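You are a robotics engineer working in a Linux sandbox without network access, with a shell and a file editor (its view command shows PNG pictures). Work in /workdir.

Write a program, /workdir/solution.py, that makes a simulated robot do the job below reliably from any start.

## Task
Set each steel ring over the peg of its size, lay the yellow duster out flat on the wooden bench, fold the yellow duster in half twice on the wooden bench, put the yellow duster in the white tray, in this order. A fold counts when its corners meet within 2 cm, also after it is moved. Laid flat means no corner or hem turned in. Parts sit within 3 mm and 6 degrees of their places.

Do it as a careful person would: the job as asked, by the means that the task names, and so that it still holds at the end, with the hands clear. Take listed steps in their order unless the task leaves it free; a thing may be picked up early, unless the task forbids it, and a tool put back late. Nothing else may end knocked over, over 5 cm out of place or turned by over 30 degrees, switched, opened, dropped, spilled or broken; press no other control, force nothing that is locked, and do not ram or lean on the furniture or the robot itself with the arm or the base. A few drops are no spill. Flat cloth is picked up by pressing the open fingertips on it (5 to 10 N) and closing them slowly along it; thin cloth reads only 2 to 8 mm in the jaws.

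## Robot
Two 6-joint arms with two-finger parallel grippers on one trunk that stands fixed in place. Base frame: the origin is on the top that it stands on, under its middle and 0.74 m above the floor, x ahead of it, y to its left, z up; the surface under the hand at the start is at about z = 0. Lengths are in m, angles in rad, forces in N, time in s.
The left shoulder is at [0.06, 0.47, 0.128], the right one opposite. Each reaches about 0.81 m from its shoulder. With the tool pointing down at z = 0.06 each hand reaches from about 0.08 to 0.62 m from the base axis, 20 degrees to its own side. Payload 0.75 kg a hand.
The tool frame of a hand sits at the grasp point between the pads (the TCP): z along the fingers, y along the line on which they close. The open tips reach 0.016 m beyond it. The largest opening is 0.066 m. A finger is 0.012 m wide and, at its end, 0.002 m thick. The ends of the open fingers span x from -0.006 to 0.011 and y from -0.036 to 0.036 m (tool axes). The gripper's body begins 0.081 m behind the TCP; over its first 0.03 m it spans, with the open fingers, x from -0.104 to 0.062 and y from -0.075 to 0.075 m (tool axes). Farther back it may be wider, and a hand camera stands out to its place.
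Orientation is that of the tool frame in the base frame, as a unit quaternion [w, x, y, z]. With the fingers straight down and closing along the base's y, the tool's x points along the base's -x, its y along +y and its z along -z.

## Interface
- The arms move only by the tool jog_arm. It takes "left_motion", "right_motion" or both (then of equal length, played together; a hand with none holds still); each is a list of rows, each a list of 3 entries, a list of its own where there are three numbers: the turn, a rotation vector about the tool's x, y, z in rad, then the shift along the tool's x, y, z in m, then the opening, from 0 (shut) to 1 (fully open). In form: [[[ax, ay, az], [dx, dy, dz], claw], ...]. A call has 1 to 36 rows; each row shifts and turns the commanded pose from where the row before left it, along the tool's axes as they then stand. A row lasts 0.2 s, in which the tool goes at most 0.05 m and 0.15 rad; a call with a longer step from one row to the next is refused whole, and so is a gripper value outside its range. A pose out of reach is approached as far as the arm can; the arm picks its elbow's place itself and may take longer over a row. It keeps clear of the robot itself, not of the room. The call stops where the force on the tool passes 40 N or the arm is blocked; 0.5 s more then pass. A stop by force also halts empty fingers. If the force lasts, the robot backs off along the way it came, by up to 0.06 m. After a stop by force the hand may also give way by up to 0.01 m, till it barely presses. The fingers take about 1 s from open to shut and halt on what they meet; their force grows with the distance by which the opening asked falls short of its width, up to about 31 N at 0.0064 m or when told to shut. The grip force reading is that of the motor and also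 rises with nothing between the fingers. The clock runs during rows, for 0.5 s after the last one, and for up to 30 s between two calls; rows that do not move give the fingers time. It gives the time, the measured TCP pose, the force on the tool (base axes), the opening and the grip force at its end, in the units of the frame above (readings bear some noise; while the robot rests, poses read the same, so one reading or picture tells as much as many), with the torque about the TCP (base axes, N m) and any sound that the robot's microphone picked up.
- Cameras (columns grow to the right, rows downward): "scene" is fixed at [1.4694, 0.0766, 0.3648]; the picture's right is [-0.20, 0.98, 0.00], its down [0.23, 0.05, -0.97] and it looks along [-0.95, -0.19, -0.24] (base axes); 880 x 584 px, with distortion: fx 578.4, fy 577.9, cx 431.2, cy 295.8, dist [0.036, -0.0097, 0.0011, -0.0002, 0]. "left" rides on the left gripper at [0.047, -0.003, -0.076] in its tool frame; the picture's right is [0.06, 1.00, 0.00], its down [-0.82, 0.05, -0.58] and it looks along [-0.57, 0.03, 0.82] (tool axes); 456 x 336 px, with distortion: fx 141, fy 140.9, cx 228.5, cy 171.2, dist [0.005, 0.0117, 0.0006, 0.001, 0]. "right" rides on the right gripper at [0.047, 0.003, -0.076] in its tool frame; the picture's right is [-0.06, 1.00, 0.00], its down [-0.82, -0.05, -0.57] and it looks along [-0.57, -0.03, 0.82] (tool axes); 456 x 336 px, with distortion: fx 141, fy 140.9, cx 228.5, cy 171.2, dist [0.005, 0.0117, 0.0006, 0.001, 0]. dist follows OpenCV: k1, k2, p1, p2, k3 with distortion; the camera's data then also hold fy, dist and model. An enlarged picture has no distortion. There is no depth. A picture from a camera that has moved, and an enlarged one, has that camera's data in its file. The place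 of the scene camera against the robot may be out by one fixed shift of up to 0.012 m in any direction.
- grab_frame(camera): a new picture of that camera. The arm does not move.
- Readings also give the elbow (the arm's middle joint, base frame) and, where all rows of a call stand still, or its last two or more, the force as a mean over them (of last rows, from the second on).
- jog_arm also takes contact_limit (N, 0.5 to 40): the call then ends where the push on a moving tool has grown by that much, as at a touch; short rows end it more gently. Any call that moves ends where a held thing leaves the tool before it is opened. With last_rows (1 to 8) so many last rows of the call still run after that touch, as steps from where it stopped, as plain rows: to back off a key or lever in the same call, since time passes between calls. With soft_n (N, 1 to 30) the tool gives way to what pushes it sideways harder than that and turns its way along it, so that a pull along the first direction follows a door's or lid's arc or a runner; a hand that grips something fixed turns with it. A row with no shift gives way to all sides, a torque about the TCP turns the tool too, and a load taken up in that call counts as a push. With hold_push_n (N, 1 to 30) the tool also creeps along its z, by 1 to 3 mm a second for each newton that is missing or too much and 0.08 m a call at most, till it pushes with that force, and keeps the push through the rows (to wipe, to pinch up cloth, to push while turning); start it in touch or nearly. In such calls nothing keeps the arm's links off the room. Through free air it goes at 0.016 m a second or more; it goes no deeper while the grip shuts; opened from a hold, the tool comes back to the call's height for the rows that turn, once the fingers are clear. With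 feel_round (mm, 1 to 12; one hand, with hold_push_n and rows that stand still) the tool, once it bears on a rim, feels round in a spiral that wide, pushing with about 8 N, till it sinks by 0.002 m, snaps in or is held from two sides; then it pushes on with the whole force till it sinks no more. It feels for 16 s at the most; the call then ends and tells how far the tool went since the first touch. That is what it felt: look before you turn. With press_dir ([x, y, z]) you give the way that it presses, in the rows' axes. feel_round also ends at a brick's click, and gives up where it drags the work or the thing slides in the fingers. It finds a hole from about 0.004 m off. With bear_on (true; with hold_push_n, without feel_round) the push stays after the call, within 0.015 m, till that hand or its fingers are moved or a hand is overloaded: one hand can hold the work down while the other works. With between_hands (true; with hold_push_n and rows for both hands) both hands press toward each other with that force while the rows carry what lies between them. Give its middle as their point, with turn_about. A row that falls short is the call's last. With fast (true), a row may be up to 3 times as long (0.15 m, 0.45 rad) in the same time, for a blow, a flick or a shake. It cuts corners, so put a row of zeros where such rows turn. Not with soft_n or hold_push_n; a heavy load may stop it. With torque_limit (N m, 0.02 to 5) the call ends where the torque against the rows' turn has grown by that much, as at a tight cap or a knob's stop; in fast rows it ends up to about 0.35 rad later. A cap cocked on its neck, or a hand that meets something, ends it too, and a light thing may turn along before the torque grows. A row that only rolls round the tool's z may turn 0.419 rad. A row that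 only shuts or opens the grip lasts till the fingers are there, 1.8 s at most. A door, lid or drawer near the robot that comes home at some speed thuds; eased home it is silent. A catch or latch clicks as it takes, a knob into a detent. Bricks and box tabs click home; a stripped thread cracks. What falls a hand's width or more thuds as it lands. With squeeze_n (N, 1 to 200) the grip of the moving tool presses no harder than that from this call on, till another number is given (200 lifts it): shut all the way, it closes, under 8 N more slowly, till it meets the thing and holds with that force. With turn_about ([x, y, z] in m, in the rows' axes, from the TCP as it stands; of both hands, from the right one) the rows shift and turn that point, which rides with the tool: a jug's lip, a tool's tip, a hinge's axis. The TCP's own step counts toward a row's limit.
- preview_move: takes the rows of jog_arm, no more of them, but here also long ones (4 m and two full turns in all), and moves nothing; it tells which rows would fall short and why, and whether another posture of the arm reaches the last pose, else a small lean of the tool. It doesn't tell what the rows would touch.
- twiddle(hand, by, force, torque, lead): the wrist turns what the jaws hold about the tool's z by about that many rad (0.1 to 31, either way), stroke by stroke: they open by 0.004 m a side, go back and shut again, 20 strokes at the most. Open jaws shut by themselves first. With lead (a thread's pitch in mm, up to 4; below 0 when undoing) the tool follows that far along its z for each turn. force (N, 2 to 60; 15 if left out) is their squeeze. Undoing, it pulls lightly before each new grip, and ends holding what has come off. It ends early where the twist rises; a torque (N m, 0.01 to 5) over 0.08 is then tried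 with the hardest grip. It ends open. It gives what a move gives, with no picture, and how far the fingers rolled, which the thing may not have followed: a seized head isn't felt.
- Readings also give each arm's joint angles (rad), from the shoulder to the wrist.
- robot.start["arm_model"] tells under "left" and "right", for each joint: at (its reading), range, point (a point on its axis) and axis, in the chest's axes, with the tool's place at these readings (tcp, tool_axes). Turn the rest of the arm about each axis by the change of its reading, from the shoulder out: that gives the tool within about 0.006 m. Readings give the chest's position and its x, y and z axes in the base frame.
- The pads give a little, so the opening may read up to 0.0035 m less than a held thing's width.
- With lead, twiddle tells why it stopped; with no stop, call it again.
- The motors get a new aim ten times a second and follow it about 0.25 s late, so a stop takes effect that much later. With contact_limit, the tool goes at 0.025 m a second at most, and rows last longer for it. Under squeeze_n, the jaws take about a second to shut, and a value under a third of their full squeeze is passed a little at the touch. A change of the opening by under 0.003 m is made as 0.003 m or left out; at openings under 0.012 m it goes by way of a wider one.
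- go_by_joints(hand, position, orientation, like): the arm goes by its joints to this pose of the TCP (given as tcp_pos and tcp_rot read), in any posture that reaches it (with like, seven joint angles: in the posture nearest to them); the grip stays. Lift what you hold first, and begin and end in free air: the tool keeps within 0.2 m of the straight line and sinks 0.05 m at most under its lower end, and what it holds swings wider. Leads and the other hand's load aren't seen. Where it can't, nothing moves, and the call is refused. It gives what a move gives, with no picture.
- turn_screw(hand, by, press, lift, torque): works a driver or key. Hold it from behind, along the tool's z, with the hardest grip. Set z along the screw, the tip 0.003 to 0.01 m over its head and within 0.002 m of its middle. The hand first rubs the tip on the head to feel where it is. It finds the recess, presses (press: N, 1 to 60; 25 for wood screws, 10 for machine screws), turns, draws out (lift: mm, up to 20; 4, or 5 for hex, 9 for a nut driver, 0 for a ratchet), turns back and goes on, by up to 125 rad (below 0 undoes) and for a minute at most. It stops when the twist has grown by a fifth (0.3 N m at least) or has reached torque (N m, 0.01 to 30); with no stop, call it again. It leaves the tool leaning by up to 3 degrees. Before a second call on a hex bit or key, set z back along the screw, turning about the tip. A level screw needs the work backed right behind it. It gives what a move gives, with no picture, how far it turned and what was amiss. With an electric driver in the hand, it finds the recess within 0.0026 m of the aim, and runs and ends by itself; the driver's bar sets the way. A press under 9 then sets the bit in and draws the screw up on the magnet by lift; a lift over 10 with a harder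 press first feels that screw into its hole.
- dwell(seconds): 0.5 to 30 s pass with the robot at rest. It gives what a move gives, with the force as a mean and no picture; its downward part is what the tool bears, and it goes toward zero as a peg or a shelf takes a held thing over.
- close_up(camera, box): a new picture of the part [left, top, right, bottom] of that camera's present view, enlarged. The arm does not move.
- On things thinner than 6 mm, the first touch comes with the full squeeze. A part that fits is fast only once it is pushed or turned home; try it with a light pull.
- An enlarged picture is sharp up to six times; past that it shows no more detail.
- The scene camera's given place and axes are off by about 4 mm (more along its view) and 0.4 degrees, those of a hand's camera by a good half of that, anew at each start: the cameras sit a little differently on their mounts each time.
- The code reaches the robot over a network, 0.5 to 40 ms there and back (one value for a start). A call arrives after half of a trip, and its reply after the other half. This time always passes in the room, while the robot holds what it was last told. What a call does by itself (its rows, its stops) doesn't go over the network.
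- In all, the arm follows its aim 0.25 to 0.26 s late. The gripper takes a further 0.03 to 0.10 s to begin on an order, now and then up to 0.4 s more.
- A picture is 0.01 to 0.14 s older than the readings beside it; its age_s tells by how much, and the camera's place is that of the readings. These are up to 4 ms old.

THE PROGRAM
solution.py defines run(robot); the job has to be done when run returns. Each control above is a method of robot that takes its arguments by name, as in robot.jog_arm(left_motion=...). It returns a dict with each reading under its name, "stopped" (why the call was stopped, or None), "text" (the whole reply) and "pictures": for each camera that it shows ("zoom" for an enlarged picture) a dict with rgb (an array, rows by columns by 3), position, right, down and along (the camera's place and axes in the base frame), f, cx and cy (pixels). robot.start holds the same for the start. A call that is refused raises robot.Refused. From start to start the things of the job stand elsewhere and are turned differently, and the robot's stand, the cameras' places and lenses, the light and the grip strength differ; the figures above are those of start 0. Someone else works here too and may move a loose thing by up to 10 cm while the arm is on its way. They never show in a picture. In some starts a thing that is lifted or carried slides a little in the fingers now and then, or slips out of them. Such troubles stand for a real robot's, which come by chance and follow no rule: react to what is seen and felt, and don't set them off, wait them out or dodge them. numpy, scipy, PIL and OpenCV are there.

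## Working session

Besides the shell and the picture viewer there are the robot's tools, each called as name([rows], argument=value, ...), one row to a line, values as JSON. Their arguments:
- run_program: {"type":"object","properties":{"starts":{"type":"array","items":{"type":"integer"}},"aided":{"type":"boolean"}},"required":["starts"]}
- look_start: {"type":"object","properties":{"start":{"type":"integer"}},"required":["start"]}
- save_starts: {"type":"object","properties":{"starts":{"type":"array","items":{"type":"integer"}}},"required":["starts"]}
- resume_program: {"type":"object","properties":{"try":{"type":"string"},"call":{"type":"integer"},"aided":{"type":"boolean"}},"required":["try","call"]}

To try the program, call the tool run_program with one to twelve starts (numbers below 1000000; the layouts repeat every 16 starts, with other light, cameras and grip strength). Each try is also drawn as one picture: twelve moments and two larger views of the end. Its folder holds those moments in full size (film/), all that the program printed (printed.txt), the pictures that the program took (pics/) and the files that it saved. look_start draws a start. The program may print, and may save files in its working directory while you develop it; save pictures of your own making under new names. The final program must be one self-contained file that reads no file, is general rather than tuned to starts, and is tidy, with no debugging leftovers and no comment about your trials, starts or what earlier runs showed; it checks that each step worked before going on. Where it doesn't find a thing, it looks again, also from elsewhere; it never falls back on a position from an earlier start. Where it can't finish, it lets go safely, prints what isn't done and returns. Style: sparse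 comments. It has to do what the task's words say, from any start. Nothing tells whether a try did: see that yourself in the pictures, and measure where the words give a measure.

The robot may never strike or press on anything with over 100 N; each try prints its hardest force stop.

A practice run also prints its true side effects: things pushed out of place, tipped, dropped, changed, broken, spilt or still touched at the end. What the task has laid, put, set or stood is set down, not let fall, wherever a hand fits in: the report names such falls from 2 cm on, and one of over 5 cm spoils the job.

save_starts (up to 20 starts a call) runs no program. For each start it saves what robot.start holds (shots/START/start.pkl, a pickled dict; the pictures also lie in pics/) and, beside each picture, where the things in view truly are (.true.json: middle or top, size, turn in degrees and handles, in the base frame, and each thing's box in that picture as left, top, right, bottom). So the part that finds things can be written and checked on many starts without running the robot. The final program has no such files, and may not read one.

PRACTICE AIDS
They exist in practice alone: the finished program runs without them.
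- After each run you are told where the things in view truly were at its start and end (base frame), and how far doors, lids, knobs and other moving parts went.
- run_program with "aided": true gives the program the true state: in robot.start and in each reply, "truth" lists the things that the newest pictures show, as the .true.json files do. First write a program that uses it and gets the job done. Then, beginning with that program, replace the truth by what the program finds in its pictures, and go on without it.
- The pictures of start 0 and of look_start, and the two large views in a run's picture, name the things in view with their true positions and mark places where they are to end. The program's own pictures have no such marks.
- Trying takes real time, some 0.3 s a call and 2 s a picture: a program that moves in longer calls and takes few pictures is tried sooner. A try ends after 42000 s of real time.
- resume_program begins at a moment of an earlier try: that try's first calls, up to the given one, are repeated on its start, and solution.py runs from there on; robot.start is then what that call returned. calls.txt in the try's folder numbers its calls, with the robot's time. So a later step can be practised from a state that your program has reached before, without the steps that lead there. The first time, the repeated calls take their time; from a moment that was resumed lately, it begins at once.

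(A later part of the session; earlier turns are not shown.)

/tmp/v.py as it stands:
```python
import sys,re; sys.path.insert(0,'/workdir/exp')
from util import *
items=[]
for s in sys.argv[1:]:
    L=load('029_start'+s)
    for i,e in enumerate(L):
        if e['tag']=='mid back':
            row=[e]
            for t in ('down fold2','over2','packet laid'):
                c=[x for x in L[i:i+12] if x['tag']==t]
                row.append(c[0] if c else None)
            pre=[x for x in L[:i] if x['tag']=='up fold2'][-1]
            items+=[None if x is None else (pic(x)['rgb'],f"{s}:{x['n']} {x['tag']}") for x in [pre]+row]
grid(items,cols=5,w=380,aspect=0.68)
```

View /tmp/a.png

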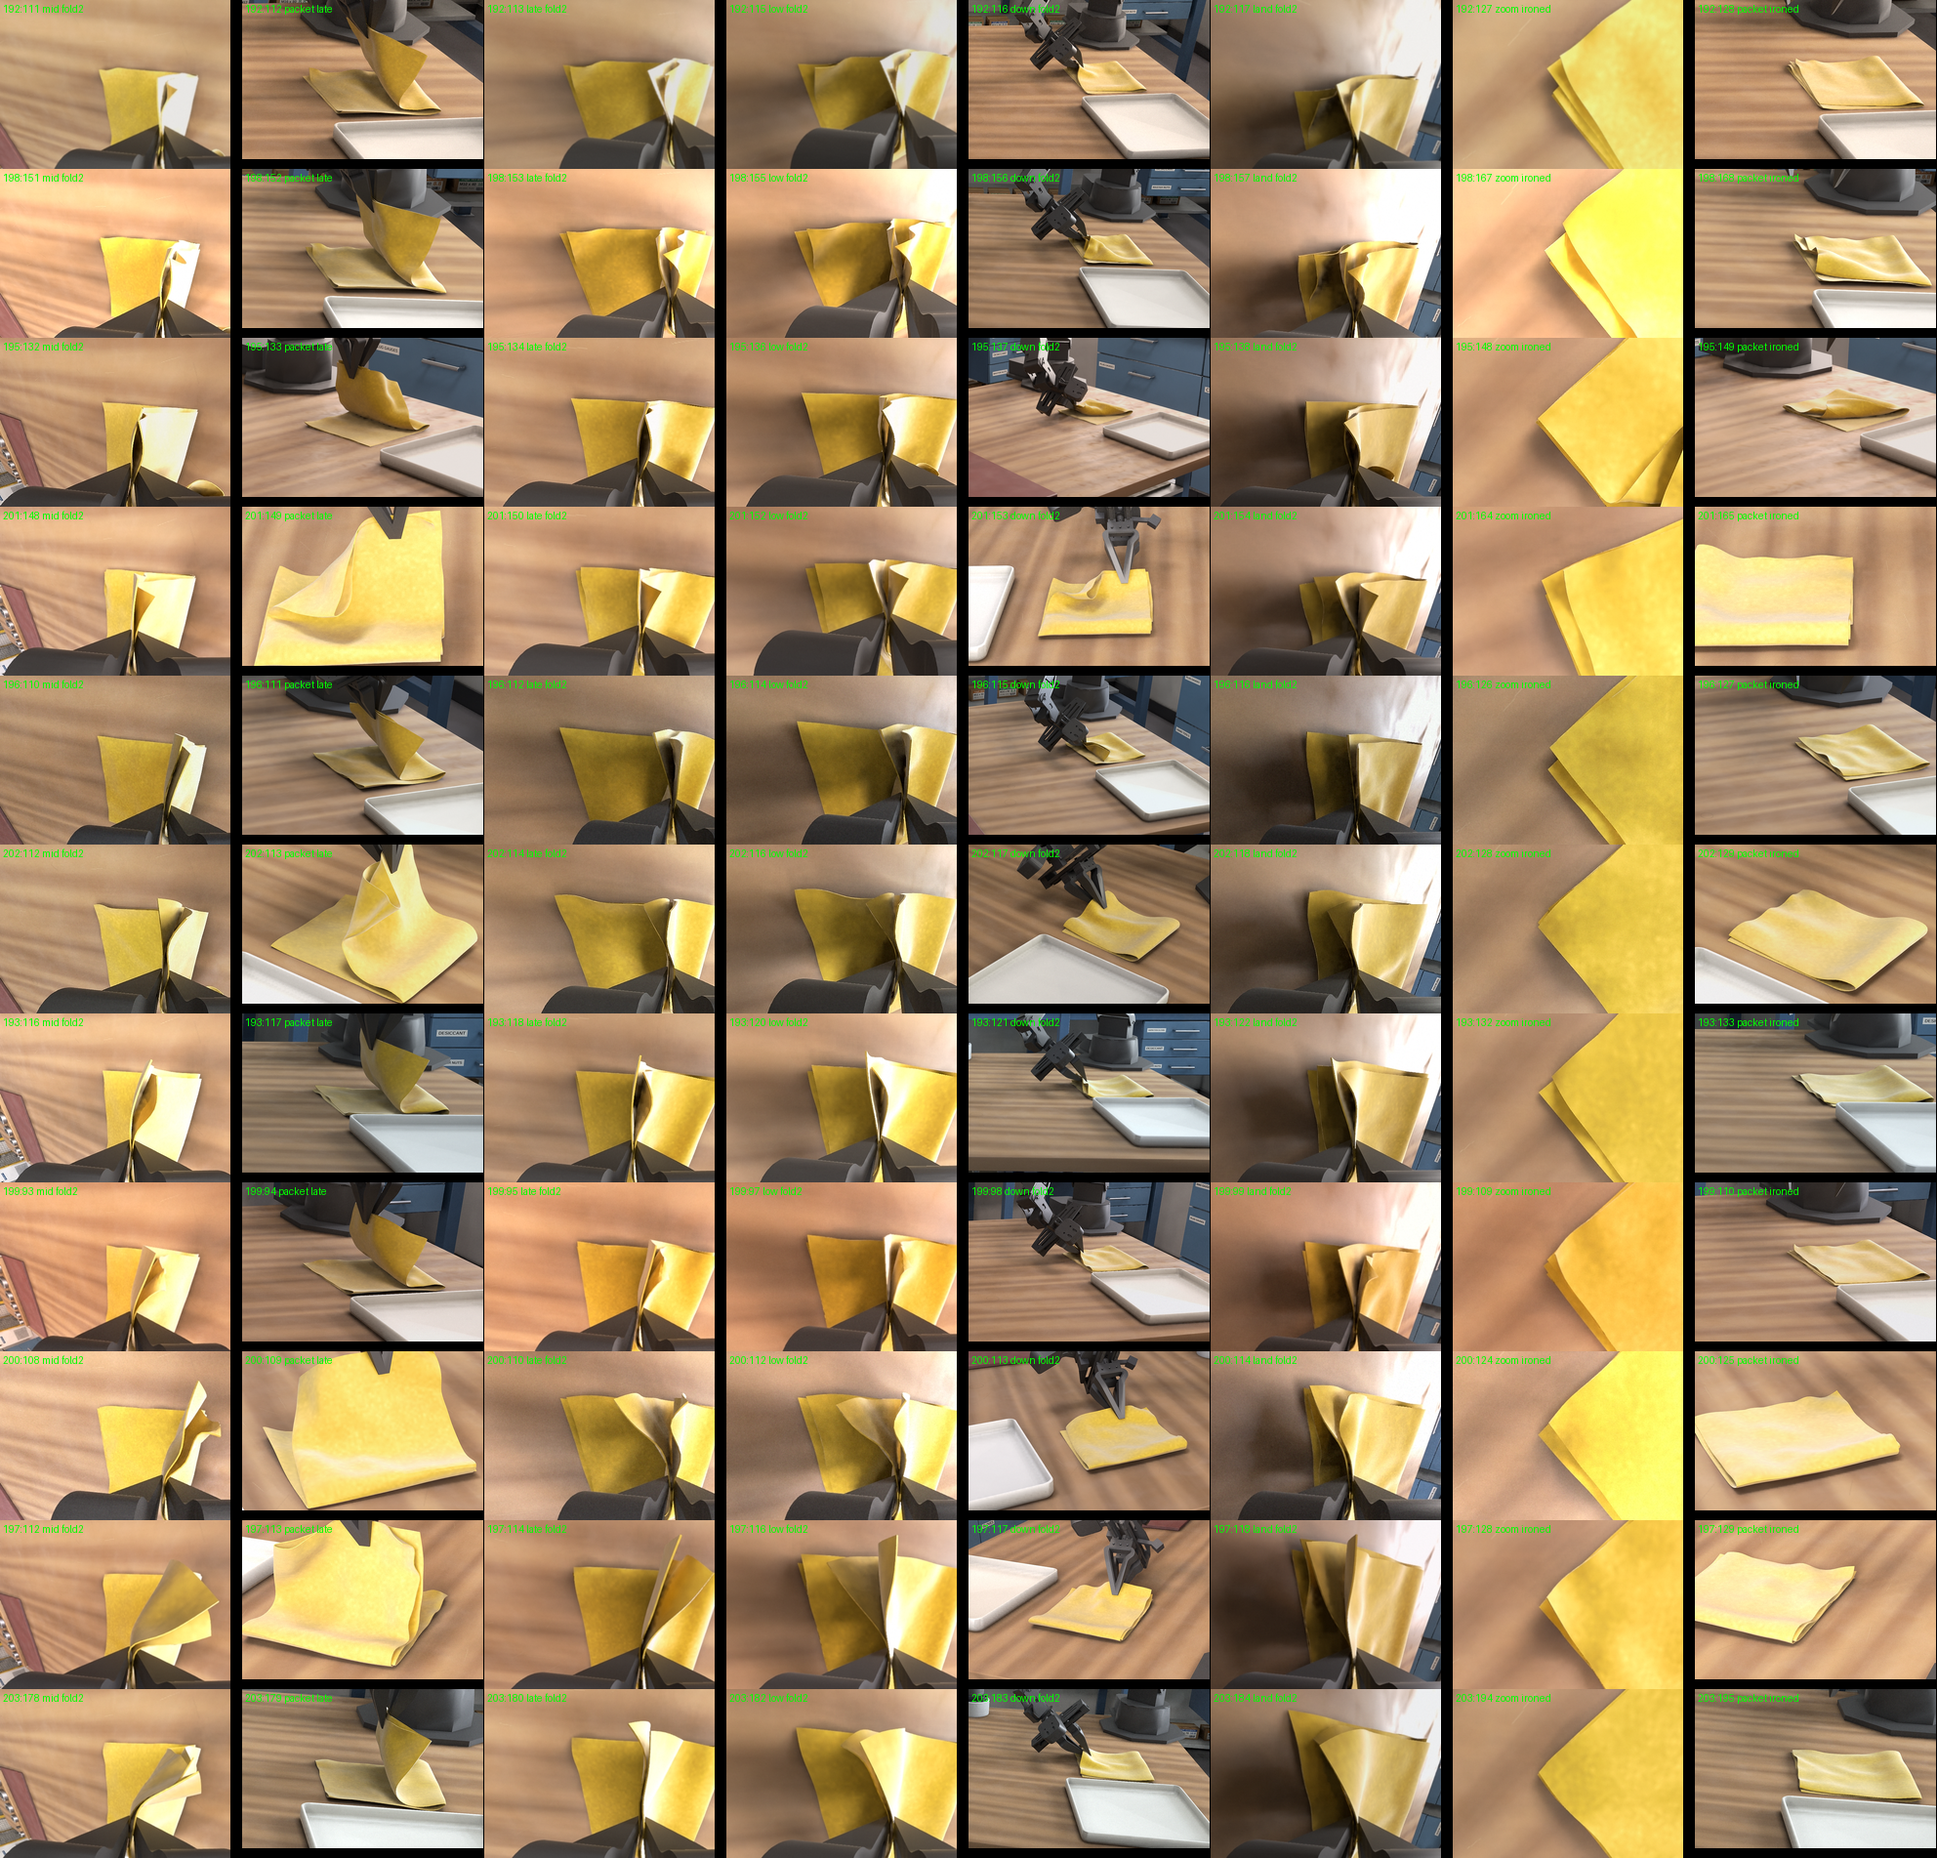

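```bash
cd /workdir; python3 exp/util.py 7 280 'packet slid|take stow|up stow|down stow|take check|zoom stowed|packet stowed' runs/032_start{193,198,201,192,196,202,199,200,203}; grep -hE '^(PINCH stow|DOWN stow)' runs/032_start{193,198,201,192,196,202,199,200,203}/log.txt
```

```text
PINCH stow left 66 off [0.6 0.4 2.5] roll -3/0 tilt 0.00 F 7.6 w 3.8 OK
DOWN stow left [ 0.2 -0.9 -0. ] [-14.5  -0.2   0.4] w 3.8
PINCH stow left 66 off [ 0.6  0.6 -1.3] roll -0/0 tilt 0.00 F 5.8 w 3.5 OK
DOWN stow left [-0.8 -0.9 -1.2] [-16.9   1.7  -0.2] w 3.5
PINCH stow left 66 off [1.2 2.  2.7] roll -4/0 tilt 0.00 F 6.6 w 3.5 OK
DOWN stow left [ 1.1 -1.4  0. ] [-15.7  -1.    0.4] w 3.5
PINCH stow left 66 off [ 0.5 -0.   2. ] roll -8/0 tilt 0.00 F 6.3 w 2.2 OK
DOWN stow left [ 0.6 -0.9  0.2] [-14.5   1.3  -0.6] w 2.2
PINCH stow left 66 off [0.9 1.4 3.9] roll 1/0 tilt 0.00 F 5.1 w 3.2 OK
DOWN stow left [-0.  -2.6  2.1] [-15.7   1.2   2.5] w 3.2
PINCH stow left 66 off [-0.3  0.3  2.5] roll 2/0 tilt 0.00 F 5.5 w 3.3 OK
DOWN stow left [-0.1  0.  -0.3] [-17.6  -0.5  -1.2] w 3.3
PINCH stow left 66 off [1.7 1.2 2.3] roll 1/0 tilt 0.00 F 6.5 w 3.4 OK
DOWN stow left [ 0.7 -2.   2.6] [-12.5   0.7   1.6] w 3.4
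PINCH stow left 66 off [0.8 1.1 4. ] roll 4/0 tilt 0.00 F 6.6 w 4.3 OK
DOWN stow left [ 0.4 -1.9  0.5] [-15.9   0.7   0.5] w 4.3
PINCH stow left 66 off [0.6 0.1 1.1] roll -1/0 tilt 0.00 F 5.5 w 2.9 OK
DOWN stow left [-0.4 -2.   1. ] [-16.1   0.3  -0.8] w 2.6
```

View /tmp/a.png

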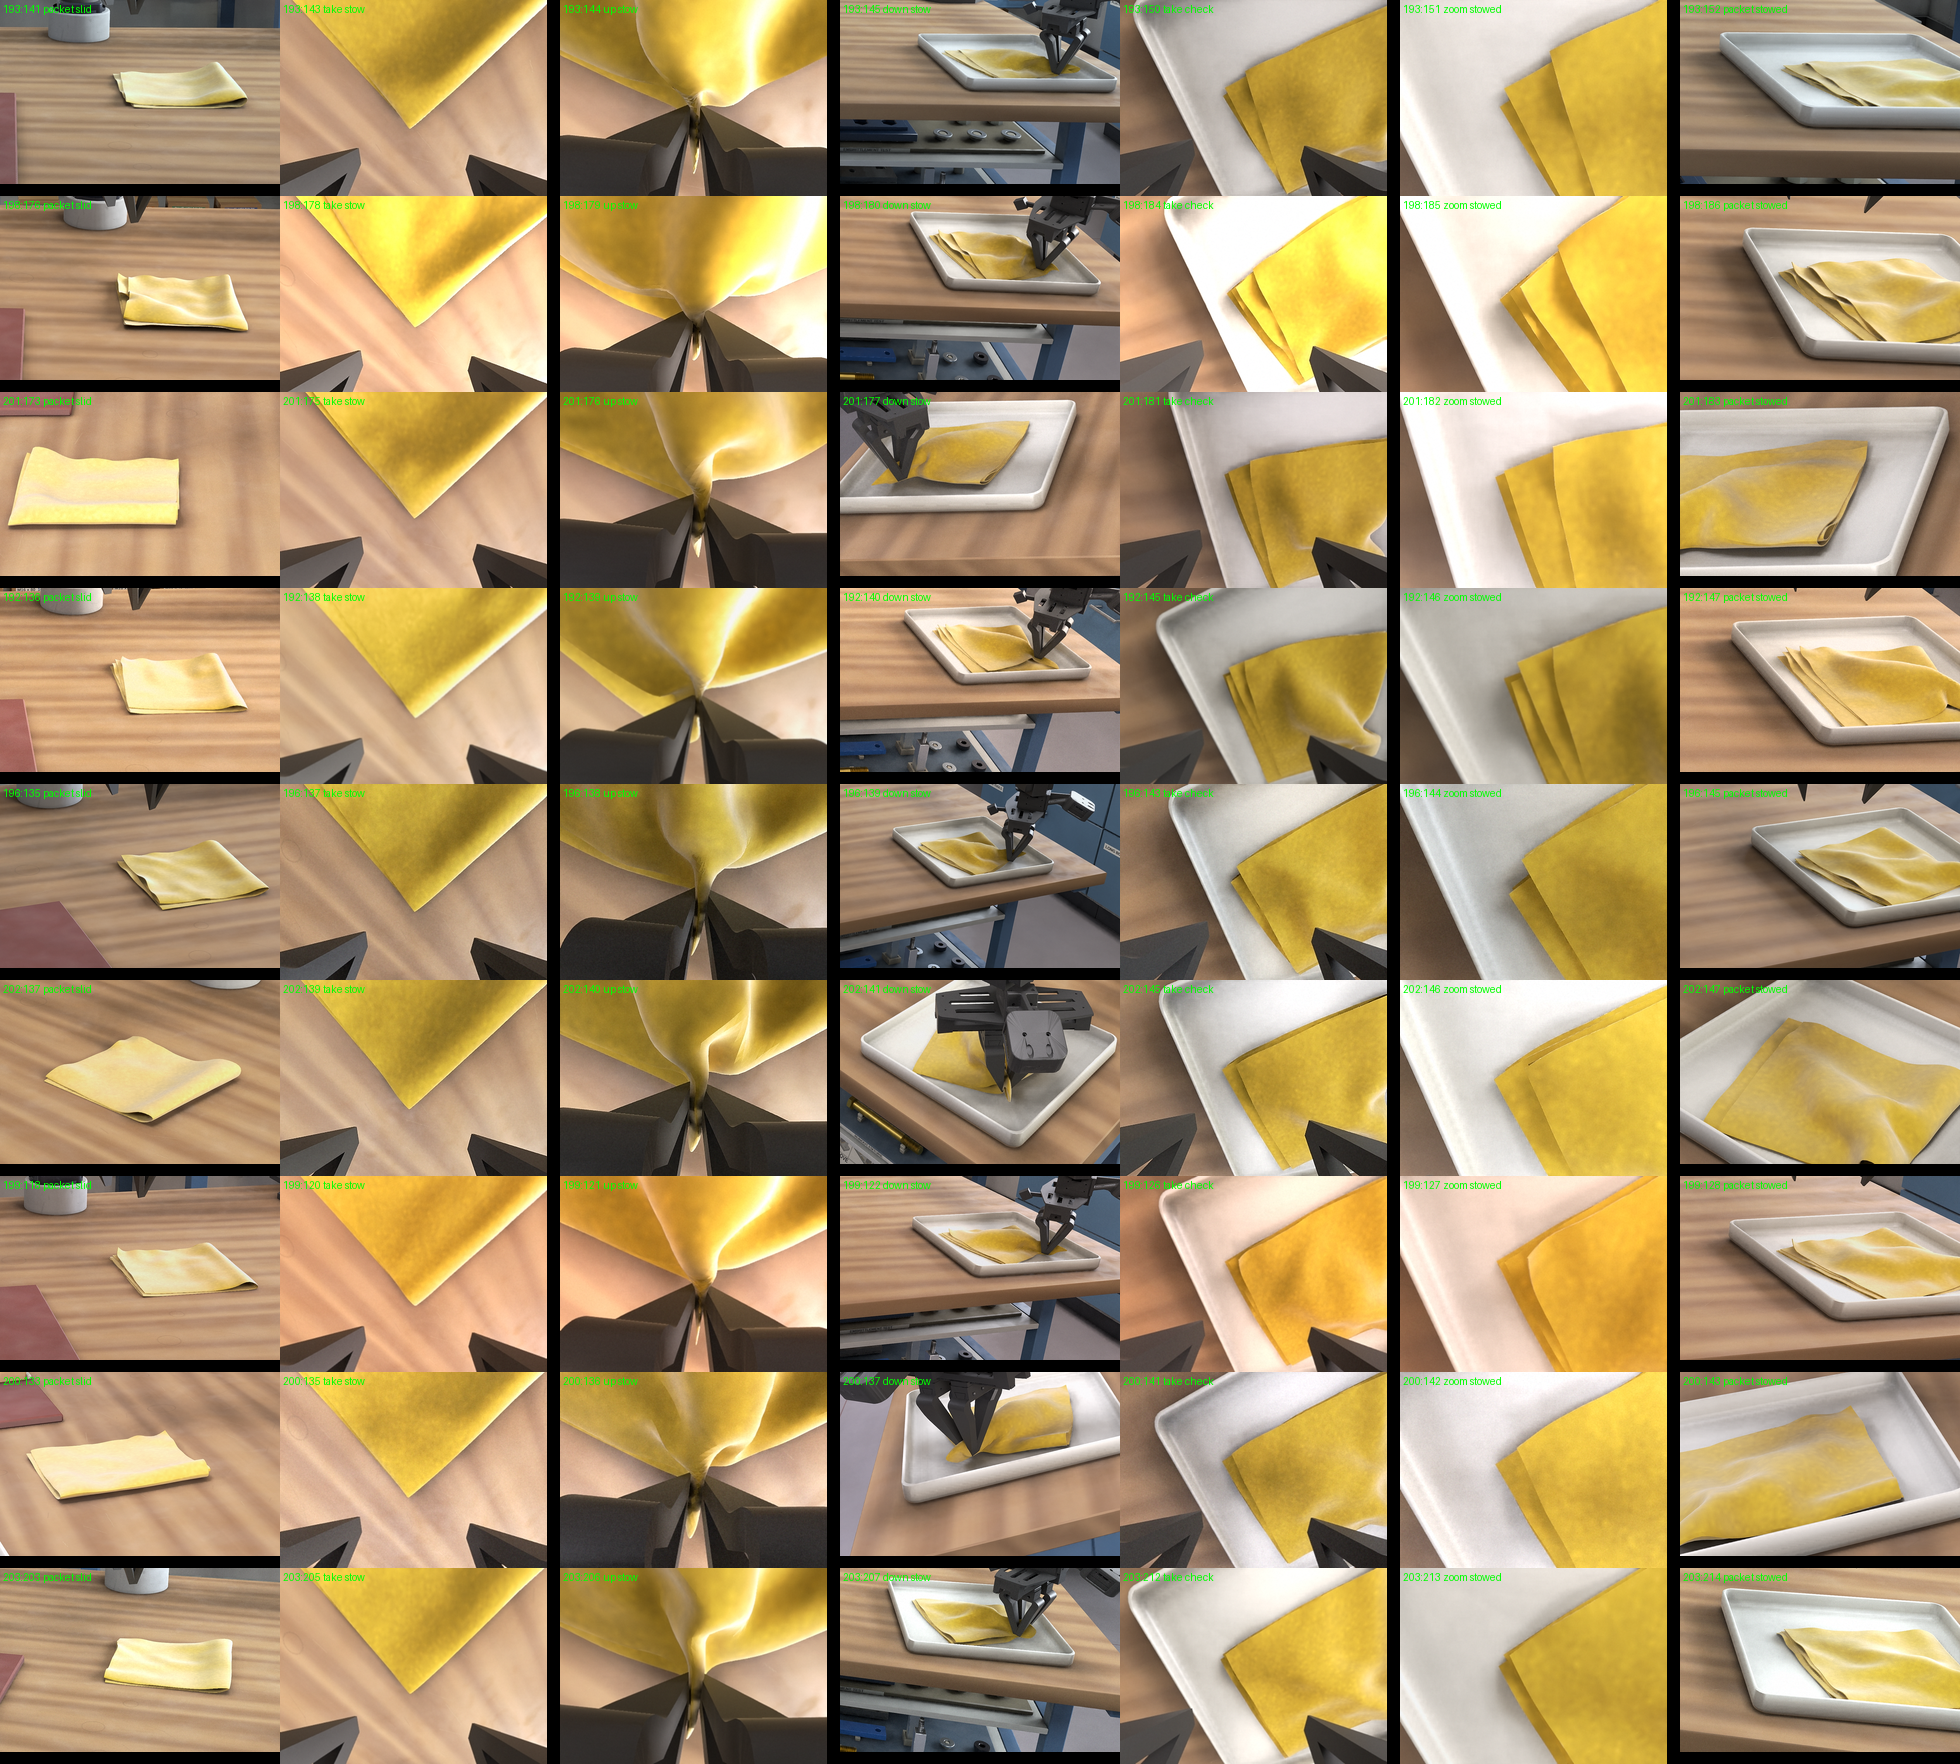

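```bash
cd /workdir; for v in 4 5 6 7 8; do echo "=== v$v"; awk '/def stow/,0' src/cloth_v$v.py | grep -E 'def |"""|pinch|press|stroke|pose =|take\(' | cut -c1-190 | head -12; done; grep -nE '^(GRASP|HELD|MARKS|TROUBLE|PLACED|OVER|SEATED|RING)' runs/032_start203/log.txt | cut -c1-260 | head -70; cat runs/032_start203/printed.txt | tail -5
```

```text
=== v4
    def stow(self, sheet):
        """Tows the packet by its last fold along the bench and over the tray's rim."""
            self.pinch({hand: place}, {hand: forward}, opening, depth, step, 5.0)
            raise Trouble("the duster cannot be pinched there")
=== v5
    def stow(self, sheet):
        """Tows the packet by its last fold along the bench and over the tray's rim."""
            self.pinch({hand: place}, {hand: forward}, opening, depth, step, 5.0)
            raise Trouble("the duster cannot be pinched there")
=== v6
    def stow(self, sheet):
        """Tows the packet by its four corners along the bench and in over a corner of the tray."""
=== v7
    def stow(self, sheet):
        """Tows the packet by its closed corner along the bench and in over a corner of the tray."""
        dev_pinch(self.body, hand, JAW, DEV['info'][hand]); dev_packet('up')  # dev
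            raise Trouble("the duster cannot be pinched there")
=== v8
    def stow(self, guess):
        """Shuts the jaws across the packet's closed corner and tows it along the bench and in over a corner of the tray."""
        pose = tips_at(hand, corner.tip + (corner.flaw / 1000 + 0.028) * corner.inward, yaw, give=TILT)
        self.press({hand: pose}, JAW, 5, 5.0)
        self.stroke({hand: [pose] * 15}, np.linspace(JAW, 0.0, 15))
        dev_pinch(self.body, hand, JAW, DEV['info'][hand]); dev_packet('up')  # dev
            raise Trouble("the duster cannot be pinched there")
13:MARKS stand [ 0.4166 -0.3076  0.043  -0.0176] {24: [9.0, -10.0, 6.0], 30: [8.0, -9.0, -2.0], 16: [6.0, -9.0, -2.0]}
31:MARKS stand [ 0.4099 -0.3089  0.043  -0.0095] {24: [-1.0, -10.0, 4.0], 30: [-1.0, -11.0, -0.0], 16: [-1.0, -9.0, -2.0], 8: [-2.0, -11.0, 6.0], 20: [-0.0, -9.0, -0.0]}
45:MARKS stand [ 0.41  -0.306  0.043 -0.012] {24: [-0.0, -6.0, 4.0], 30: [-0.0, -8.0, 0.0], 16: [-1.0, -7.0, 0.0], 8: [-1.0, -7.0, 6.0], 20: [0.0, -5.0, 1.0]}
61:MARKS stand [ 0.412  -0.3035  0.043  -0.0141] {24: [2.0, -3.0, 3.0], 30: [2.0, -6.0, 1.0], 16: [2.0, -5.0, 1.0], 8: [2.0, -4.0, 8.0], 20: [3.0, -3.0, 1.0]}
77:MARKS stand [ 0.4107 -0.2997  0.043  -0.0077] {24: [83.0, 119.0, -9.0], 30: [-0.0, -1.0, 1.0], 16: [-0.0, -0.0, 1.0], 8: [-1.0, -0.0, 11.0], 20: [0.0, 1.0, 2.0]}
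91:MARKS stand [ 0.4112 -0.297   0.043  -0.0038] {24: [84.0, 123.0, -9.0], 30: [-0.0, 3.0, 1.0], 16: [-0.0, 3.0, 1.0], 8: [-1.0, 2.0, 9.0], 20: [-0.0, 4.0, 2.0]}
99:GRASP right 8 [ 0.3225 -0.1195  0.0073] tilt 0 swing 0 tool 16 err [0.5 2.5 0.3] 0
113:HELD 8 score 0.83 was [-0.2 -0.9 11.6] 16.1 seen [ 0.8 -0.7 12. ] 16.1 lean [ 1.2 -7.9] relerr [-1.5 -0.7  0.1] ringz 0.1 tilt 8
123:OVER 8 [ 1.7  2.  15. ] 1
133:HELD 8 score 0.84 was [ 0.8 -0.7 12. ] 16.1 seen [ 0.8 -0.6 12. ] 16.2 lean [ 0.8 -6.7] relerr [-1.2 -0.3 -0. ] ringz -0.0 tilt 7
143:OVER 8 [-2.3 -2.   9. ] 0
153:PLACED 8 score 0.92 off [-1.5 -0.9] z 40.5 tilt 0.2 true [  0.7   0.  -10. ] 0
157:TROUBLE the 24 mm ring is not where it was
162:GRASP right 20 [ 0.4256 -0.0876  0.0127] tilt 17 swing 40 tool -17 err [ 0.6  2.4 -0.3] 17
174:HELD 20 score 0.85 was [-0.1 -1.2 11.2] -0.3 seen [-2.4 -0.  11.2] -0.6 lean [-1.7  1. ] relerr [-0.7 -0.4 -0.8] ringz -0.8 tilt 2
181:OVER 20 [ 0.3  0.  12. ] 1
191:PLACED 20 score 0.95 off [-1.2  0.3] z 39.9 tilt 1.0 true [  1.3   1.  -10. ] 0
197:GRASP right 16 [ 0.5196 -0.1973  0.017 ] tilt 0 swing 0 tool 0 err [0.6 2.7 0. ] 0
209:HELD 16 score 0.73 was [-1.4 -1.4 11.1] 0.0 seen [-3.5 -0.6 11.4] 0.4 lean [ 1.1 -5.4] relerr [-1.2 -0.6 -0.7] ringz -0.7 tilt 6
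219:OVER 16 [ 0.7  1.  12. ] 1
229:PLACED 16 score 0.95 off [-1.   0.3] z 40.3 tilt 0.9 true [  0.7   1.  -10. ] 0
235:GRASP right 30 [ 0.5652 -0.12    0.0169] tilt 0 swing 0 tool 7 err [ 0.2  3.  -0.1] 0
246:HELD 30 score 0.83 was [-0.3 -0.4 11.1] 7.1 seen [ 0.4 -0.1 11.3] 5.7 lean [-0.8 -0.3] relerr [-1.1 -0.7 -0.6] ringz -0.6 tilt 2
253:OVER 30 [ 1.  0. 11.] 1
263:PLACED 30 score 0.95 off [-0.4 -0.7] z 39.8 tilt 0.6 true [  1.   0. -10.] 0
271:MARKS stand [ 0.4112 -0.297   0.043  -0.0005] {24: [2.0, 2.0, 3.0]}
279:GRASP right 24 [ 0.3359 -0.2244  0.007 ] tilt 0 swing -10 tool 0 err [ 0.9  2.6 -0. ] 0
291:HELD 24 score 0.75 was [-0.7 -2.1 10.3] -0.0 seen [-0.6 -0.4 10.8] -0.4 lean [-1.4  0.3] relerr [-1.5 -0.4 -0.2] ringz -0.2 tilt 1
298:OVER 24 [-0.1  0.  12. ] 1
308:PLACED 24 score 0.95 off [-0.9 -0.8] z 39.3 tilt 0.3 true [  0.9   0.  -10. ] 0
316:MARKS stand [ 0.4113 -0.2969  0.043  -0.0012] {}
326:MARKS stand [ 0.4113 -0.2969  0.043  -0.0012] {}
336:MARKS stand [ 0.4113 -0.2969  0.043  -0.0017] {12: [-8.0, -107.0, 4.0]}
351:GRASP right 12 [ 0.7321 -0.2197  0.007 ] tilt 0 swing 0 tool 34 err [0.1 2.3 0. ] 0
366:TROUBLE the 12 mm ring was not gripped well
372:GRASP right 12 [ 0.7282 -0.2238  0.0023] tilt 46 swing -20 tool 36 err [-911.8  533.2  735.3] 0
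385:TROUBLE the 12 mm ring was not gripped well
391:TROUBLE the 12 mm ring is not where it was
400:MARKS stand [ 0.4115 -0.2968  0.0431 -0.0019] {}
410:MARKS stand [ 0.4115 -0.2968  0.0431 -0.0019] {}
418:MARKS stand [ 0.4114 -0.2968  0.0431 -0.0022] {}
426:MARKS stand [ 0.4114 -0.2968  0.0431 -0.0022] {}
438:MARKS stand [ 0.4114 -0.2968  0.0431 -0.0022] {}
452:MARKS stand [ 0.4114 -0.2968  0.0431 -0.0022] {}
464:MARKS stand [ 0.4114 -0.2968  0.0431 -0.0022] {}
474:MARKS stand [ 0.4114 -0.2968  0.0431 -0.0022] {}
487:MARKS stand [ 0.4114 -0.2968  0.0431 -0.0022] {}
499:MARKS stand [ 0.4115 -0.2967  0.0431 -0.0023] {12: [-892.0, 1026.0, 739.0]}
508:TROUBLE the 12 mm ring is not where it was
516:MARKS stand [ 0.4116 -0.2967  0.0431 -0.0022] {}
526:MARKS stand [ 0.4116 -0.2967  0.0431 -0.0022] {}
534:MARKS stand [ 0.4115 -0.2968  0.0431 -0.0024] {}
542:MARKS stand [ 0.4115 -0.2968  0.0431 -0.0024] {}
557:MARKS stand [ 0.4115 -0.2968  0.0431 -0.0024] {}
571:MARKS stand [ 0.4115 -0.2968  0.0431 -0.0024] {}
583:MARKS stand [ 0.4115 -0.2968  0.0431 -0.0024] {}
593:MARKS stand [ 0.4115 -0.2968  0.0431 -0.0024] {}
604:MARKS stand [ 0.4115 -0.2968  0.0431 -0.0024] {}
616:MARKS stand [ 0.4115 -0.2967  0.0431 -0.0024] {12: [-890.0, 1020.0, 744.0]}
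626:TROUBLE the left hand does not reach [0.89 0.23 0.02]
634:MARKS stand [ 0.4116 -0.2967  0.0431 -0.0024] {}
644:MARKS stand [ 0.4116 -0.2967  0.0431 -0.0024] {}
652:MARKS stand [ 0.4115 -0.2967  0.0431 -0.0025] {}
660:MARKS stand [ 0.4115 -0.2967  0.0431 -0.0025] {}
672:MARKS stand [ 0.4115 -0.2967  0.0431 -0.0025] {}
686:MARKS stand [ 0.4115 -0.2967  0.0431 -0.0025] {}
700:MARKS stand [ 0.4115 -0.2967  0.0431 -0.0025] {}
710:MARKS stand [ 0.4115 -0.2967  0.0431 -0.0025] {}
721:MARKS stand [ 0.4115 -0.2967  0.0431 -0.0025] {}
733:MARKS stand [ 0.4116 -0.2967  0.0432 -0.0025] {12: [-891.0, 1029.0, 740.0]}
```

```bash
cd /workdir; cat src/rings.py
```

```text
GRASP = np.array([0.0, 0.0, 0.010])
RED = -0.22
TURNED = 2.45
SEARCH = (("right", (0.53, -0.26), 1.3), ("right", (0.3, -0.15), 0.3), ("right", (0.57, -0.17), None),
          ("right", (0.4, -0.03), None), ("left", (0.52, -0.1), -1.4), ("left", (0.3, 0.0), -0.6),
          ("left", (0.62, 0.04), None), ("right", (0.69, -0.13), TURNED), ("right", (0.71, -0.25), TURNED),
          ("right", (0.68, -0.03), TURNED), ("right", (0.2, -0.1), None), ("right", (0.55, -0.42), -0.9),
          ("left", (0.4, 0.22), None))


class Held:
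    """A ring in the jaws: its middle in tool axes, and the tool's tilt that makes it level."""

    def __init__(self, hand, ring):
        pose = hand.now
        rot = axes_of(pose)
        axis = ring.axis @ rot
        self.bore = ring.bore
        self.middle = (ring.middle - pose[:3]) @ rot
        self.tilt = np.arctan2(-axis[0], -axis[2])


class Rings:
    """Finds the rings and sets each over its peg."""

    def __init__(self, body):
        self.body = body
        self.survey = Survey(body.hands)
        self.stand = None
        self.loose = {}
        self.seated = set()
        self.axes = dict.fromkeys(BORES, UP)
        self.unseen = dict.fromkeys(BORES, 0)
        self.tried = {bore: [] for bore in BORES}

    def missing(self):
        return [bore for bore in BORES if bore not in self.seated]

    def run(self):
        for count in range(32):
            if not self.missing():
                return
            if DEV['t'] > DEV.get('simlimit', 1e9): return  # dev
            try:
                if self.stand is None or not self.loose:
                    self.search(*((1, 0.012) if count else (6, 0.05)))
                self.fetch(min(self.loose, key=self.effort))
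            except Trouble as trouble:
                pass  # PRINT
                log('TROUBLE', trouble)  # dev

    def effort(self, bore):
        return norm(self.loose[bore].place[:3] - self.body.right.shoulder) + 0.1 * len(self.tried[bore])

    @contextmanager
    def watching(self, hand, point, distance, yaw=None):
        """Holds the camera over a point. Turned round, the hand sees a far one from above, between its fingers."""
        body, bearing = self.body, hand.bearing(point)
        if yaw != TURNED:
            body.alone(hand, hand.pose(point, yaw, spot=eye(distance, 0.24 - distance / 4)), 0.8 * distance - 0.05, grip=JAW, hold=1)
            yield
            return
        way = [hand.pose(at(hand.shoulder + 0.46 * level(bearing), 0.2), bearing + swing) for swing in (0.0, TURNED)]
        point = at(hand.shoulder + limited(at(point - hand.shoulder, 0.0), 0.715), point[2])
        pose = hand.pose(point, bearing + TURNED, spot=eye(0.25, 0.9), spare=0.02, give=BOTH)
        body.alone(hand, way[0], 0.2, grip=JAW)
        body.move({hand: [way[1], pose]}, hold=2)
        try:
            yield
        finally:
            body.move({hand: way[::-1]})

    def search(self, least, slack):
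        """Looks over the bench until the stand and a ring are known."""
        looks = list(SEARCH)
        for count, (side, place, yaw) in enumerate(looks):
            if count >= least + len(looks) - len(SEARCH) and self.stand and self.loose:
                return
            hand, centre = getattr(self.body, side), at(place, 0.0)
            with suppress(Trouble):
                with self.watching(hand, centre, 0.35, yaw):
                    DEV['tag'] = 'survey'  # dev
                    view = self.body.picture(hand, centre, 1.4)
                    for top in self.spots(view, centre, 0.3, 0.34 if least > 1 else 0.24)[:8]:
                        DEV['tag'] = 'spot'  # dev
                        close = self.body.picture(hand, top, min(6.0, 24 * norm(top - view.pos)))
                        self.note(close, fit_ring(close, top, 0.005 if least > 1 else 0.009, self.missing()), slack)
                self.survey.solve()
                view.locate()
                pegs = self.see_stand(view, centre, slack)
                self.survey.solve()
                if pegs and self.stand is None and len(looks) < len(SEARCH) + 3:
                    looks.insert(count + 1, ("right", np.mean(pegs, 0), 1.3))
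            dev_marks(self)  # dev
        if self.stand is None or not self.loose:
            raise Trouble("the stand or the rings are not to be seen")

    def spots(self, view, centre, half, least=0.3):
        """Tops of what may be rings, apart from those that are done."""
        tops = []
        for top in spot_rings(view, centre, half, least):
            raised = view.ground(view.project(top), SEAT + THICK)
            pegs = [bore for bore in BORES if self.stand and norm(raised - peg_top(self.stand.place, bore)) < 0.016]
            if not self.seated.intersection(pegs) and view.clear(top + 0.011 * ROUND).all():
                tops.append(raised if pegs else top)
        return tops

    def see_stand(self, view, centre, slack):
        """Keeps a sighting of the row of pegs if it is plain which is which; gives the tops that showed."""
        fits = {bore: fit_peg(view, top, bore, 0.004) for bore, top in spot_pegs(view, centre, 0.3).items()}
        tops = {bore: top for bore, (top, score) in fits.items() if score > 0.5}
        log('   pegs', {b: round(float(s), 2) for b, (t, s) in fits.items()})  # dev
        if len(tops) >= 4:
            first, last = max(tops), min(tops)
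            yaw = heading(tops[last] - tops[first])
            place = np.r_[tops[first] - PEG_PLACE[first] * level(yaw), yaw]
            off = np.inf if self.stand is None else norm((place - self.stand.place)[:2])
            whole = len(tops) >= 5 and (first, last) == (BORES[0], BORES[-1])
            if whole and off > 1.5 * slack:
                self.stand = Mark(place, PEG_TOP, 0.0003)
            if whole or off < min(0.025, 1.5 * slack):
                for bore, top in tops.items():
                    self.survey.add(view, self.stand, top, PEG_PLACE[bore])
        return list(tops.values())

    def note(self, view, ring, slack):
        """Keeps a sighting of a ring; False if it is a poor one or the ring is on its peg."""
        log('   ring', ring.bore, ring.top, round(np.degrees(ring.tilt)), round(ring.score, 2))  # dev
        if ring.score < 0.62 or view.clear(ring.top + ROUND * OUTER[ring.bore] / 2).mean() < 0.9:
            return False
        if self.stand and self.sits(view, ring):
            self.seated.add(ring.bore)
            self.loose.pop(ring.bore, None)
            return False
        mark = self.loose.get(ring.bore)
        if mark is None or norm(mark.place[:3] - ring.top) > slack:
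            rivals = [bore for bore, other in self.loose.items() if norm(other.place[:3] - ring.top) < 0.025]
            if (mark or rivals) and norm(ring.top - view.pos) > 0.42:
                return False
            self.loose = {bore: other for bore, other in self.loose.items() if bore not in rivals}
            mark = self.loose[ring.bore] = Mark(np.r_[ring.top, 0.0], THICK + BOARD / 2 if ring.top[2] < 0.036 else ring.top[2], 0.006)
        self.survey.add(view, mark, ring.top, ranged=True)
        self.axes[ring.bore] = ring.axis
        return True

    def sits(self, view, ring, peg=None, leeway=0.004):
        peg = peg_top(self.stand.place, ring.bore) if peg is None else peg
        off = norm((view.ground(view.project(ring.top), SEAT + THICK) - peg)[:2])
        return off < leeway and ring.tilt < 0.15 and ring.top[2] < SEAT + THICK + 0.011

    def fetch(self, bore):
        body, top = self.body, self.loose[bore].place[:3]

        def lean(hand):
            try:
                return hand.pose(top, spot=GRASP, spare=0.003)[4]
            except Trouble:
                return np.pi

        hand = body.right if lean(body.right) <= max(0.7, lean(body.left)) else body.left
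        view, ring = self.inspect(hand, bore)
        held = self.grasp(hand, view, ring)
        try:
            if hand is body.right and self.seat(hand, held):
                return
        except Trouble:
            self.stage(hand, held)
            raise
        self.stage(hand, held)

    def inspect(self, hand, bore):
        """A last close look at a ring, which follows it if it has been moved."""
        mark = self.loose.pop(bore)
        top = mark.place[:3]
        for _ in range(3):
            lean = self.axes[bore] @ level(hand.bearing(top))
            averted = lean > (0.15 if self.tried[bore] else 0.3)
            turned = norm((top - hand.shoulder)[:2]) > (0.64 if lean < 0.5 else 0.4) and averted != self.unseen[bore] % 2
            with self.watching(hand, top, 0.17, TURNED if turned else None):
                DEV['tag'] = f'ring{bore}'  # dev
                view = self.body.picture(hand, top, 5.0 if turned else 3.0)
                ring = fit_ring(view, top, 0.009, self.missing())
                rest = THICK + self.ground_under(view, ring, ring.top[2])
                if ring.tilt < 0.1 and ring.top[2] > rest + 0.011 and abs((ring.top - self.stand.place[:3]) @ level(self.stand.place[3] + np.pi / 2)) > 0.05:
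                    # A level ring beside the stand cannot float: it is a larger one, lower down.
                    top = view.ground(view.project(ring.top), rest)
                    ring = fit_ring(view, top, 0.005, self.missing())
                found = ring.score > 0.62 and abs(ring.top[2] - top[2]) < 0.012
                wide = None if found else self.body.picture(hand, top, 1.2)
            if found:
                if ring.bore == bore:
                    self.loose[bore] = mark
                if not self.note(view, ring, 0.007):
                    raise Trouble("that ring needs no moving")
                mark = self.loose.pop(ring.bore)
                self.survey.solve()
                rest = THICK + self.ground_under(view, ring, mark.place[2])
                rests = ring.tilt < 0.1 and abs(mark.place[2] - rest) < 0.011
                if rests:
                    mark.height, mark.leeway = rest, 0.0005
                    self.survey.solve()
                view.locate()
                return view, Ring(mark.place[:3], ring.lean * (not rests), ring.bore, ring.score)
            spots = [spot for spot in self.spots(wide, top, 0.15)
                     if all(norm(spot - other.place[:3]) > 0.025 for other in self.loose.values())]
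            if not spots:
                break
            top = min(spots, key=lambda spot: norm(spot - top))
        self.unseen[bore] += 1
        raise Trouble(f"the {bore} mm ring is not where it was")

    @staticmethod
    def ground_under(view, ring, z):
        """Height of what a level ring lies on, told by the colour round it."""
        around = ring.top - THICK * UP + ROUND * (OUTER[ring.bore] / 2 + 0.008)
        red = (yellowness(view.sample(view.logs, view.project(around))) < RED).mean()
        return BOARD * (red > 0.55 or (red > 0.15 and z > THICK + BOARD / 2))

    def clutter(self, view, centre, half, boards):
        """Places round a point, and which of them something stands on."""
        places, logs, valid = view.plan(centre, half)
        hue = yellowness(logs)
        taken = valid & ((hue > 0.35) | (boards & (hue < RED)))
        for bore, mark in self.loose.items():
            taken |= norm((places - mark.place[:3])[..., :2]) < OUTER[bore] / 2 + 0.003
        if self.stand and centre[2] < SEAT:
            along = (places - self.stand.place[:3]) @ turn(self.stand.place[3] * UP)
            taken |= (abs(along[..., 0] - 0.12) < 0.162) & (abs(along[..., 1]) < 0.035 - 0.05 * along[..., 0])
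        return places, taken

    def grasp(self, hand, view, ring):
        body = self.body
        radius = OUTER[ring.bore] / 2
        opening = min(JAW, 2 * radius + 0.02)
        places, taken = self.clutter(view, at(ring.middle, max(0.0, ring.middle[2] - THICK / 2)), 0.06, ring.middle[2] < 0.013)
        wanted = body.right.pose(peg_top(self.stand.place, ring.bore) + 0.03 * UP, spot=GRASP)[4]
        choices = []
        for swing in np.radians(np.arange(-90, 91, 10)):
            yaw = hand.bearing(ring.middle) + swing
            ahead, aside = ring.axis @ level(yaw), ring.axis @ level(yaw + np.pi / 2)
            tilt = np.clip(wanted - np.arcsin(ahead), -0.45, 0.6)
            try:
                pose = hand.pose(ring.middle + (0.002 + 0.003 * ring.tilt) * UP, yaw, tilt, GRASP, 0.006)
            except Trouble:
                continue
            local = abs((places - ring.middle) @ turn(yaw * UP))
            fingers = (local[..., 0] < 0.011) & (local[..., 1] > radius) & (local[..., 1] < opening / 2 + 0.007)
            cost = 6 * taken[fingers].mean() + 0.25 * swing ** 2 + 3 * abs(aside) + 3 * abs(pose[4] - tilt)
            cost += sum(np.cos(yaw - tried) ** 6 for tried in self.tried[ring.bore][-3:])
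            choices.append((cost + 20 * max(0.0, abs(pose[4]) - 0.85), pose))
        if not choices:
            raise Trouble(f"the {ring.bore} mm ring is out of reach")
        pose = min(choices, key=lambda choice: choice[0])[1]
        dev_grasp(hand, ring, pose)  # dev
        body.ease({hand: moved(pose, (0.016 + radius * np.sin(ring.tilt) / 2) * UP)}, 0.0025, grip=opening)
        for push in range(3):
            if hand.now[2] < pose[2] + 0.002 or (push and hand.force[2] > 9):
                break
            body.shift(hand, (pose[2] - hand.now[2]) * UP, speed=0.06)
        if hand.now[2] < pose[2] + 0.006 + 0.008 * ring.tilt:
            body.move({hand: hand.aim}, grip=0.0)
            if -0.004 < hand.width - 2 * radius < 0.0013:
                held = Held(hand, ring)
                body.rise(hand, hand.now[2] + 0.02)
                return held
            body.move({hand: hand.aim}, grip=opening)
        body.rise(hand, pose[2] + 0.035)
        self.tried[ring.bore].append(pose[3])
        self.loose[ring.bore] = Mark(np.r_[ring.top, 0.0], ring.top[2], 0.006)
        raise Trouble(f"the {ring.bore} mm ring was not gripped well")

    @staticmethod
    def check_grip(hand, held):
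        if hand.width < OUTER[held.bore] - 0.008:
            raise Trouble(f"the {held.bore} mm ring slipped out")

    def stage(self, hand, held):
        """Sets a held ring down on free bench, where the right hand can take it squarely."""
        body, centre = self.body, np.array([0.26, -0.04, 0.0])
        if hand.width < 0.015:
            return
        tilt = np.clip(held.tilt, -0.4, 0.85)
        body.alone(hand, hand.pose(at(centre, 0.05) + 0.07 * level(hand.bearing(centre)), tilt=tilt, spot=held.middle), 0.1)
        self.check_grip(hand, held)
        DEV['tag'] = 'stage'  # dev
        view = body.picture(hand, centre, 1.0)
        places, taken = self.clutter(view, centre, 0.12, True)
        for top in spot_rings(view, centre, 0.14):
            taken |= norm(places - top) < 0.03
        room = np.minimum(cv2.distanceTransform((~taken).astype(np.uint8), cv2.DIST_L2, 5) * GRID, 0.06)
        spot = places[np.unravel_index((room - 0.3 * norm(places - centre)).argmax(), room.shape)]
        lowest = THICK / 2 + OUTER[held.bore] / 2 * abs(np.sin(tilt - held.tilt))
        pose = hand.pose(at(spot, lowest + 0.008), tilt=tilt, spot=held.middle, spare=0.003)
        body.move({hand: moved(pose, 0.05 * UP)})
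        body.ease({hand: pose}, 0.006)
        body.shift(hand, -0.007 * UP)
        body.move({hand: hand.aim}, grip=OUTER[held.bore] + 0.016)
        body.rise(hand, hand.now[2] + 0.03)
        self.loose[held.bore] = Mark(np.r_[at(spot, THICK), 0.0], THICK, 0.006)

    def sight(self, hand, held, least):
        """Measures the peg and the held ring in one picture."""
        top = peg_top(self.stand.place, held.bore)
        self.body.travel({hand: hand.pose(top, tilt=held.tilt, spot=eye(0.14, -0.02))}, 0.1, hold=1)
        self.check_grip(hand, held)
        rot = axes_of(hand.now)
        guess = hand.now[:3] + rot @ held.middle + THICK / 2 * UP
        DEV['tag'] = f'peg{held.bore}'  # dev
        view = self.body.picture(hand, 0.35 * top + 0.65 * guess, 2.2)
        peg, score = fit_peg(view, top, held.bore, 0.008)
        log('   peg', (peg - top) * 1000, round(score, 2))  # dev
        if score < 0.45:
            self.stand, stand = None, self.stand
            self.see_stand(self.body.picture(hand, top, 1.0), top, 0.0)
            raise Trouble(f"the {held.bore} mm peg is not where it was")
        if norm(peg - top) > 0.004:
            self.stand = Mark(self.stand.place + np.r_[peg - top, 0.0], PEG_TOP, 0.0003)
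        self.survey.add(view, self.stand, peg, PEG_PLACE[held.bore])
        self.survey.solve()
        pixel = view.project(peg)
        view.locate()
        ring = fit_ring(view, guess, 0.009, [held.bore], 0.004, known=True)
        peg = view.ground(pixel, PEG_TOP)
        dev_held(hand, held, ring, peg)  # dev
        if ring.score < least:
            raise Trouble(f"the {held.bore} mm ring is not to be seen in the jaws")
        return peg, Held(hand, ring)

    def seat(self, hand, held):
        """Brings a held ring down over its peg. False if it has to be gripped anew."""
        body, drift = self.body, np.zeros(3)
        for attempt, dither in enumerate((-0.0007, -0.0017, 0.0005)):
            top = peg_top(self.stand.place, held.bore)
            if not -0.3 < held.tilt < 0.6 or hand.pose(top + 0.025 * UP, None, held.tilt, held.middle, 0.003)[4] > held.tilt + 0.05:
                return False
            peg, seen = self.sight(hand, held, 0.53 if attempt else 0.3)
            held.middle = seen.middle
            held.tilt += (seen.tilt - held.tilt) * (1.0 if abs(seen.tilt - held.tilt) > 0.05 else 0.7)
            over = peg + (THICK / 2 + 0.004) * UP + dither * level(hand.bearing(peg))
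            goal = hand.pose(over - drift, None, held.tilt, held.middle, 0.003)
            if goal[4] > held.tilt + 0.05 or held.tilt > 0.7:
                return False
            body.ease({hand: goal}, 0.0009)
            self.check_grip(hand, held)
            dev_over(self, hand, held, peg)  # dev
            width = hand.width
            for step in (0.008, 0.006, 0.005, 0.004, 0.004):
                body.shift(hand, -step * UP)
                sunk, astray = goal[2] - hand.now[2], at(hand.now - goal, 0.0)
                log('   sunk', (hand.now - goal) * 1000)  # dev
                if sunk < 0.005 and norm(astray - drift) > 0.003:
                    drift = 0.6 * astray
                    break
                if sunk > 0.0155 or hand.force[2] > 11:
                    break
            if sunk > (0.0132 if hand.width > width - 0.0015 else 0.015):
                body.move({hand: hand.aim}, grip=OUTER[held.bore] + 0.012)
                self.confirm(hand, held.bore, peg)
                return True
            body.rise(hand, goal[2] + 0.012)
        return False

    def confirm(self, hand, bore, peg):
        top = at(peg, SEAT + THICK)
        self.body.move({hand: [moved(hand.aim, 0.045 * UP), hand.pose(top, tilt=0.2, spot=eye(0.16, 0.25))]}, hold=1)
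        DEV['tag'] = f'placed{bore}'  # dev
        view = self.body.picture(hand, top, 3.0)
        ring = fit_ring(view, top, 0.012, [bore], known=True)
        dev_placed(view, ring, peg)  # dev
        if ring.score > 0.35 and self.sits(view, ring, peg):
            self.seated.add(bore)
        else:
            self.loose[bore] = Mark(np.r_[ring.top, 0.0], ring.top[2], 0.006)
```

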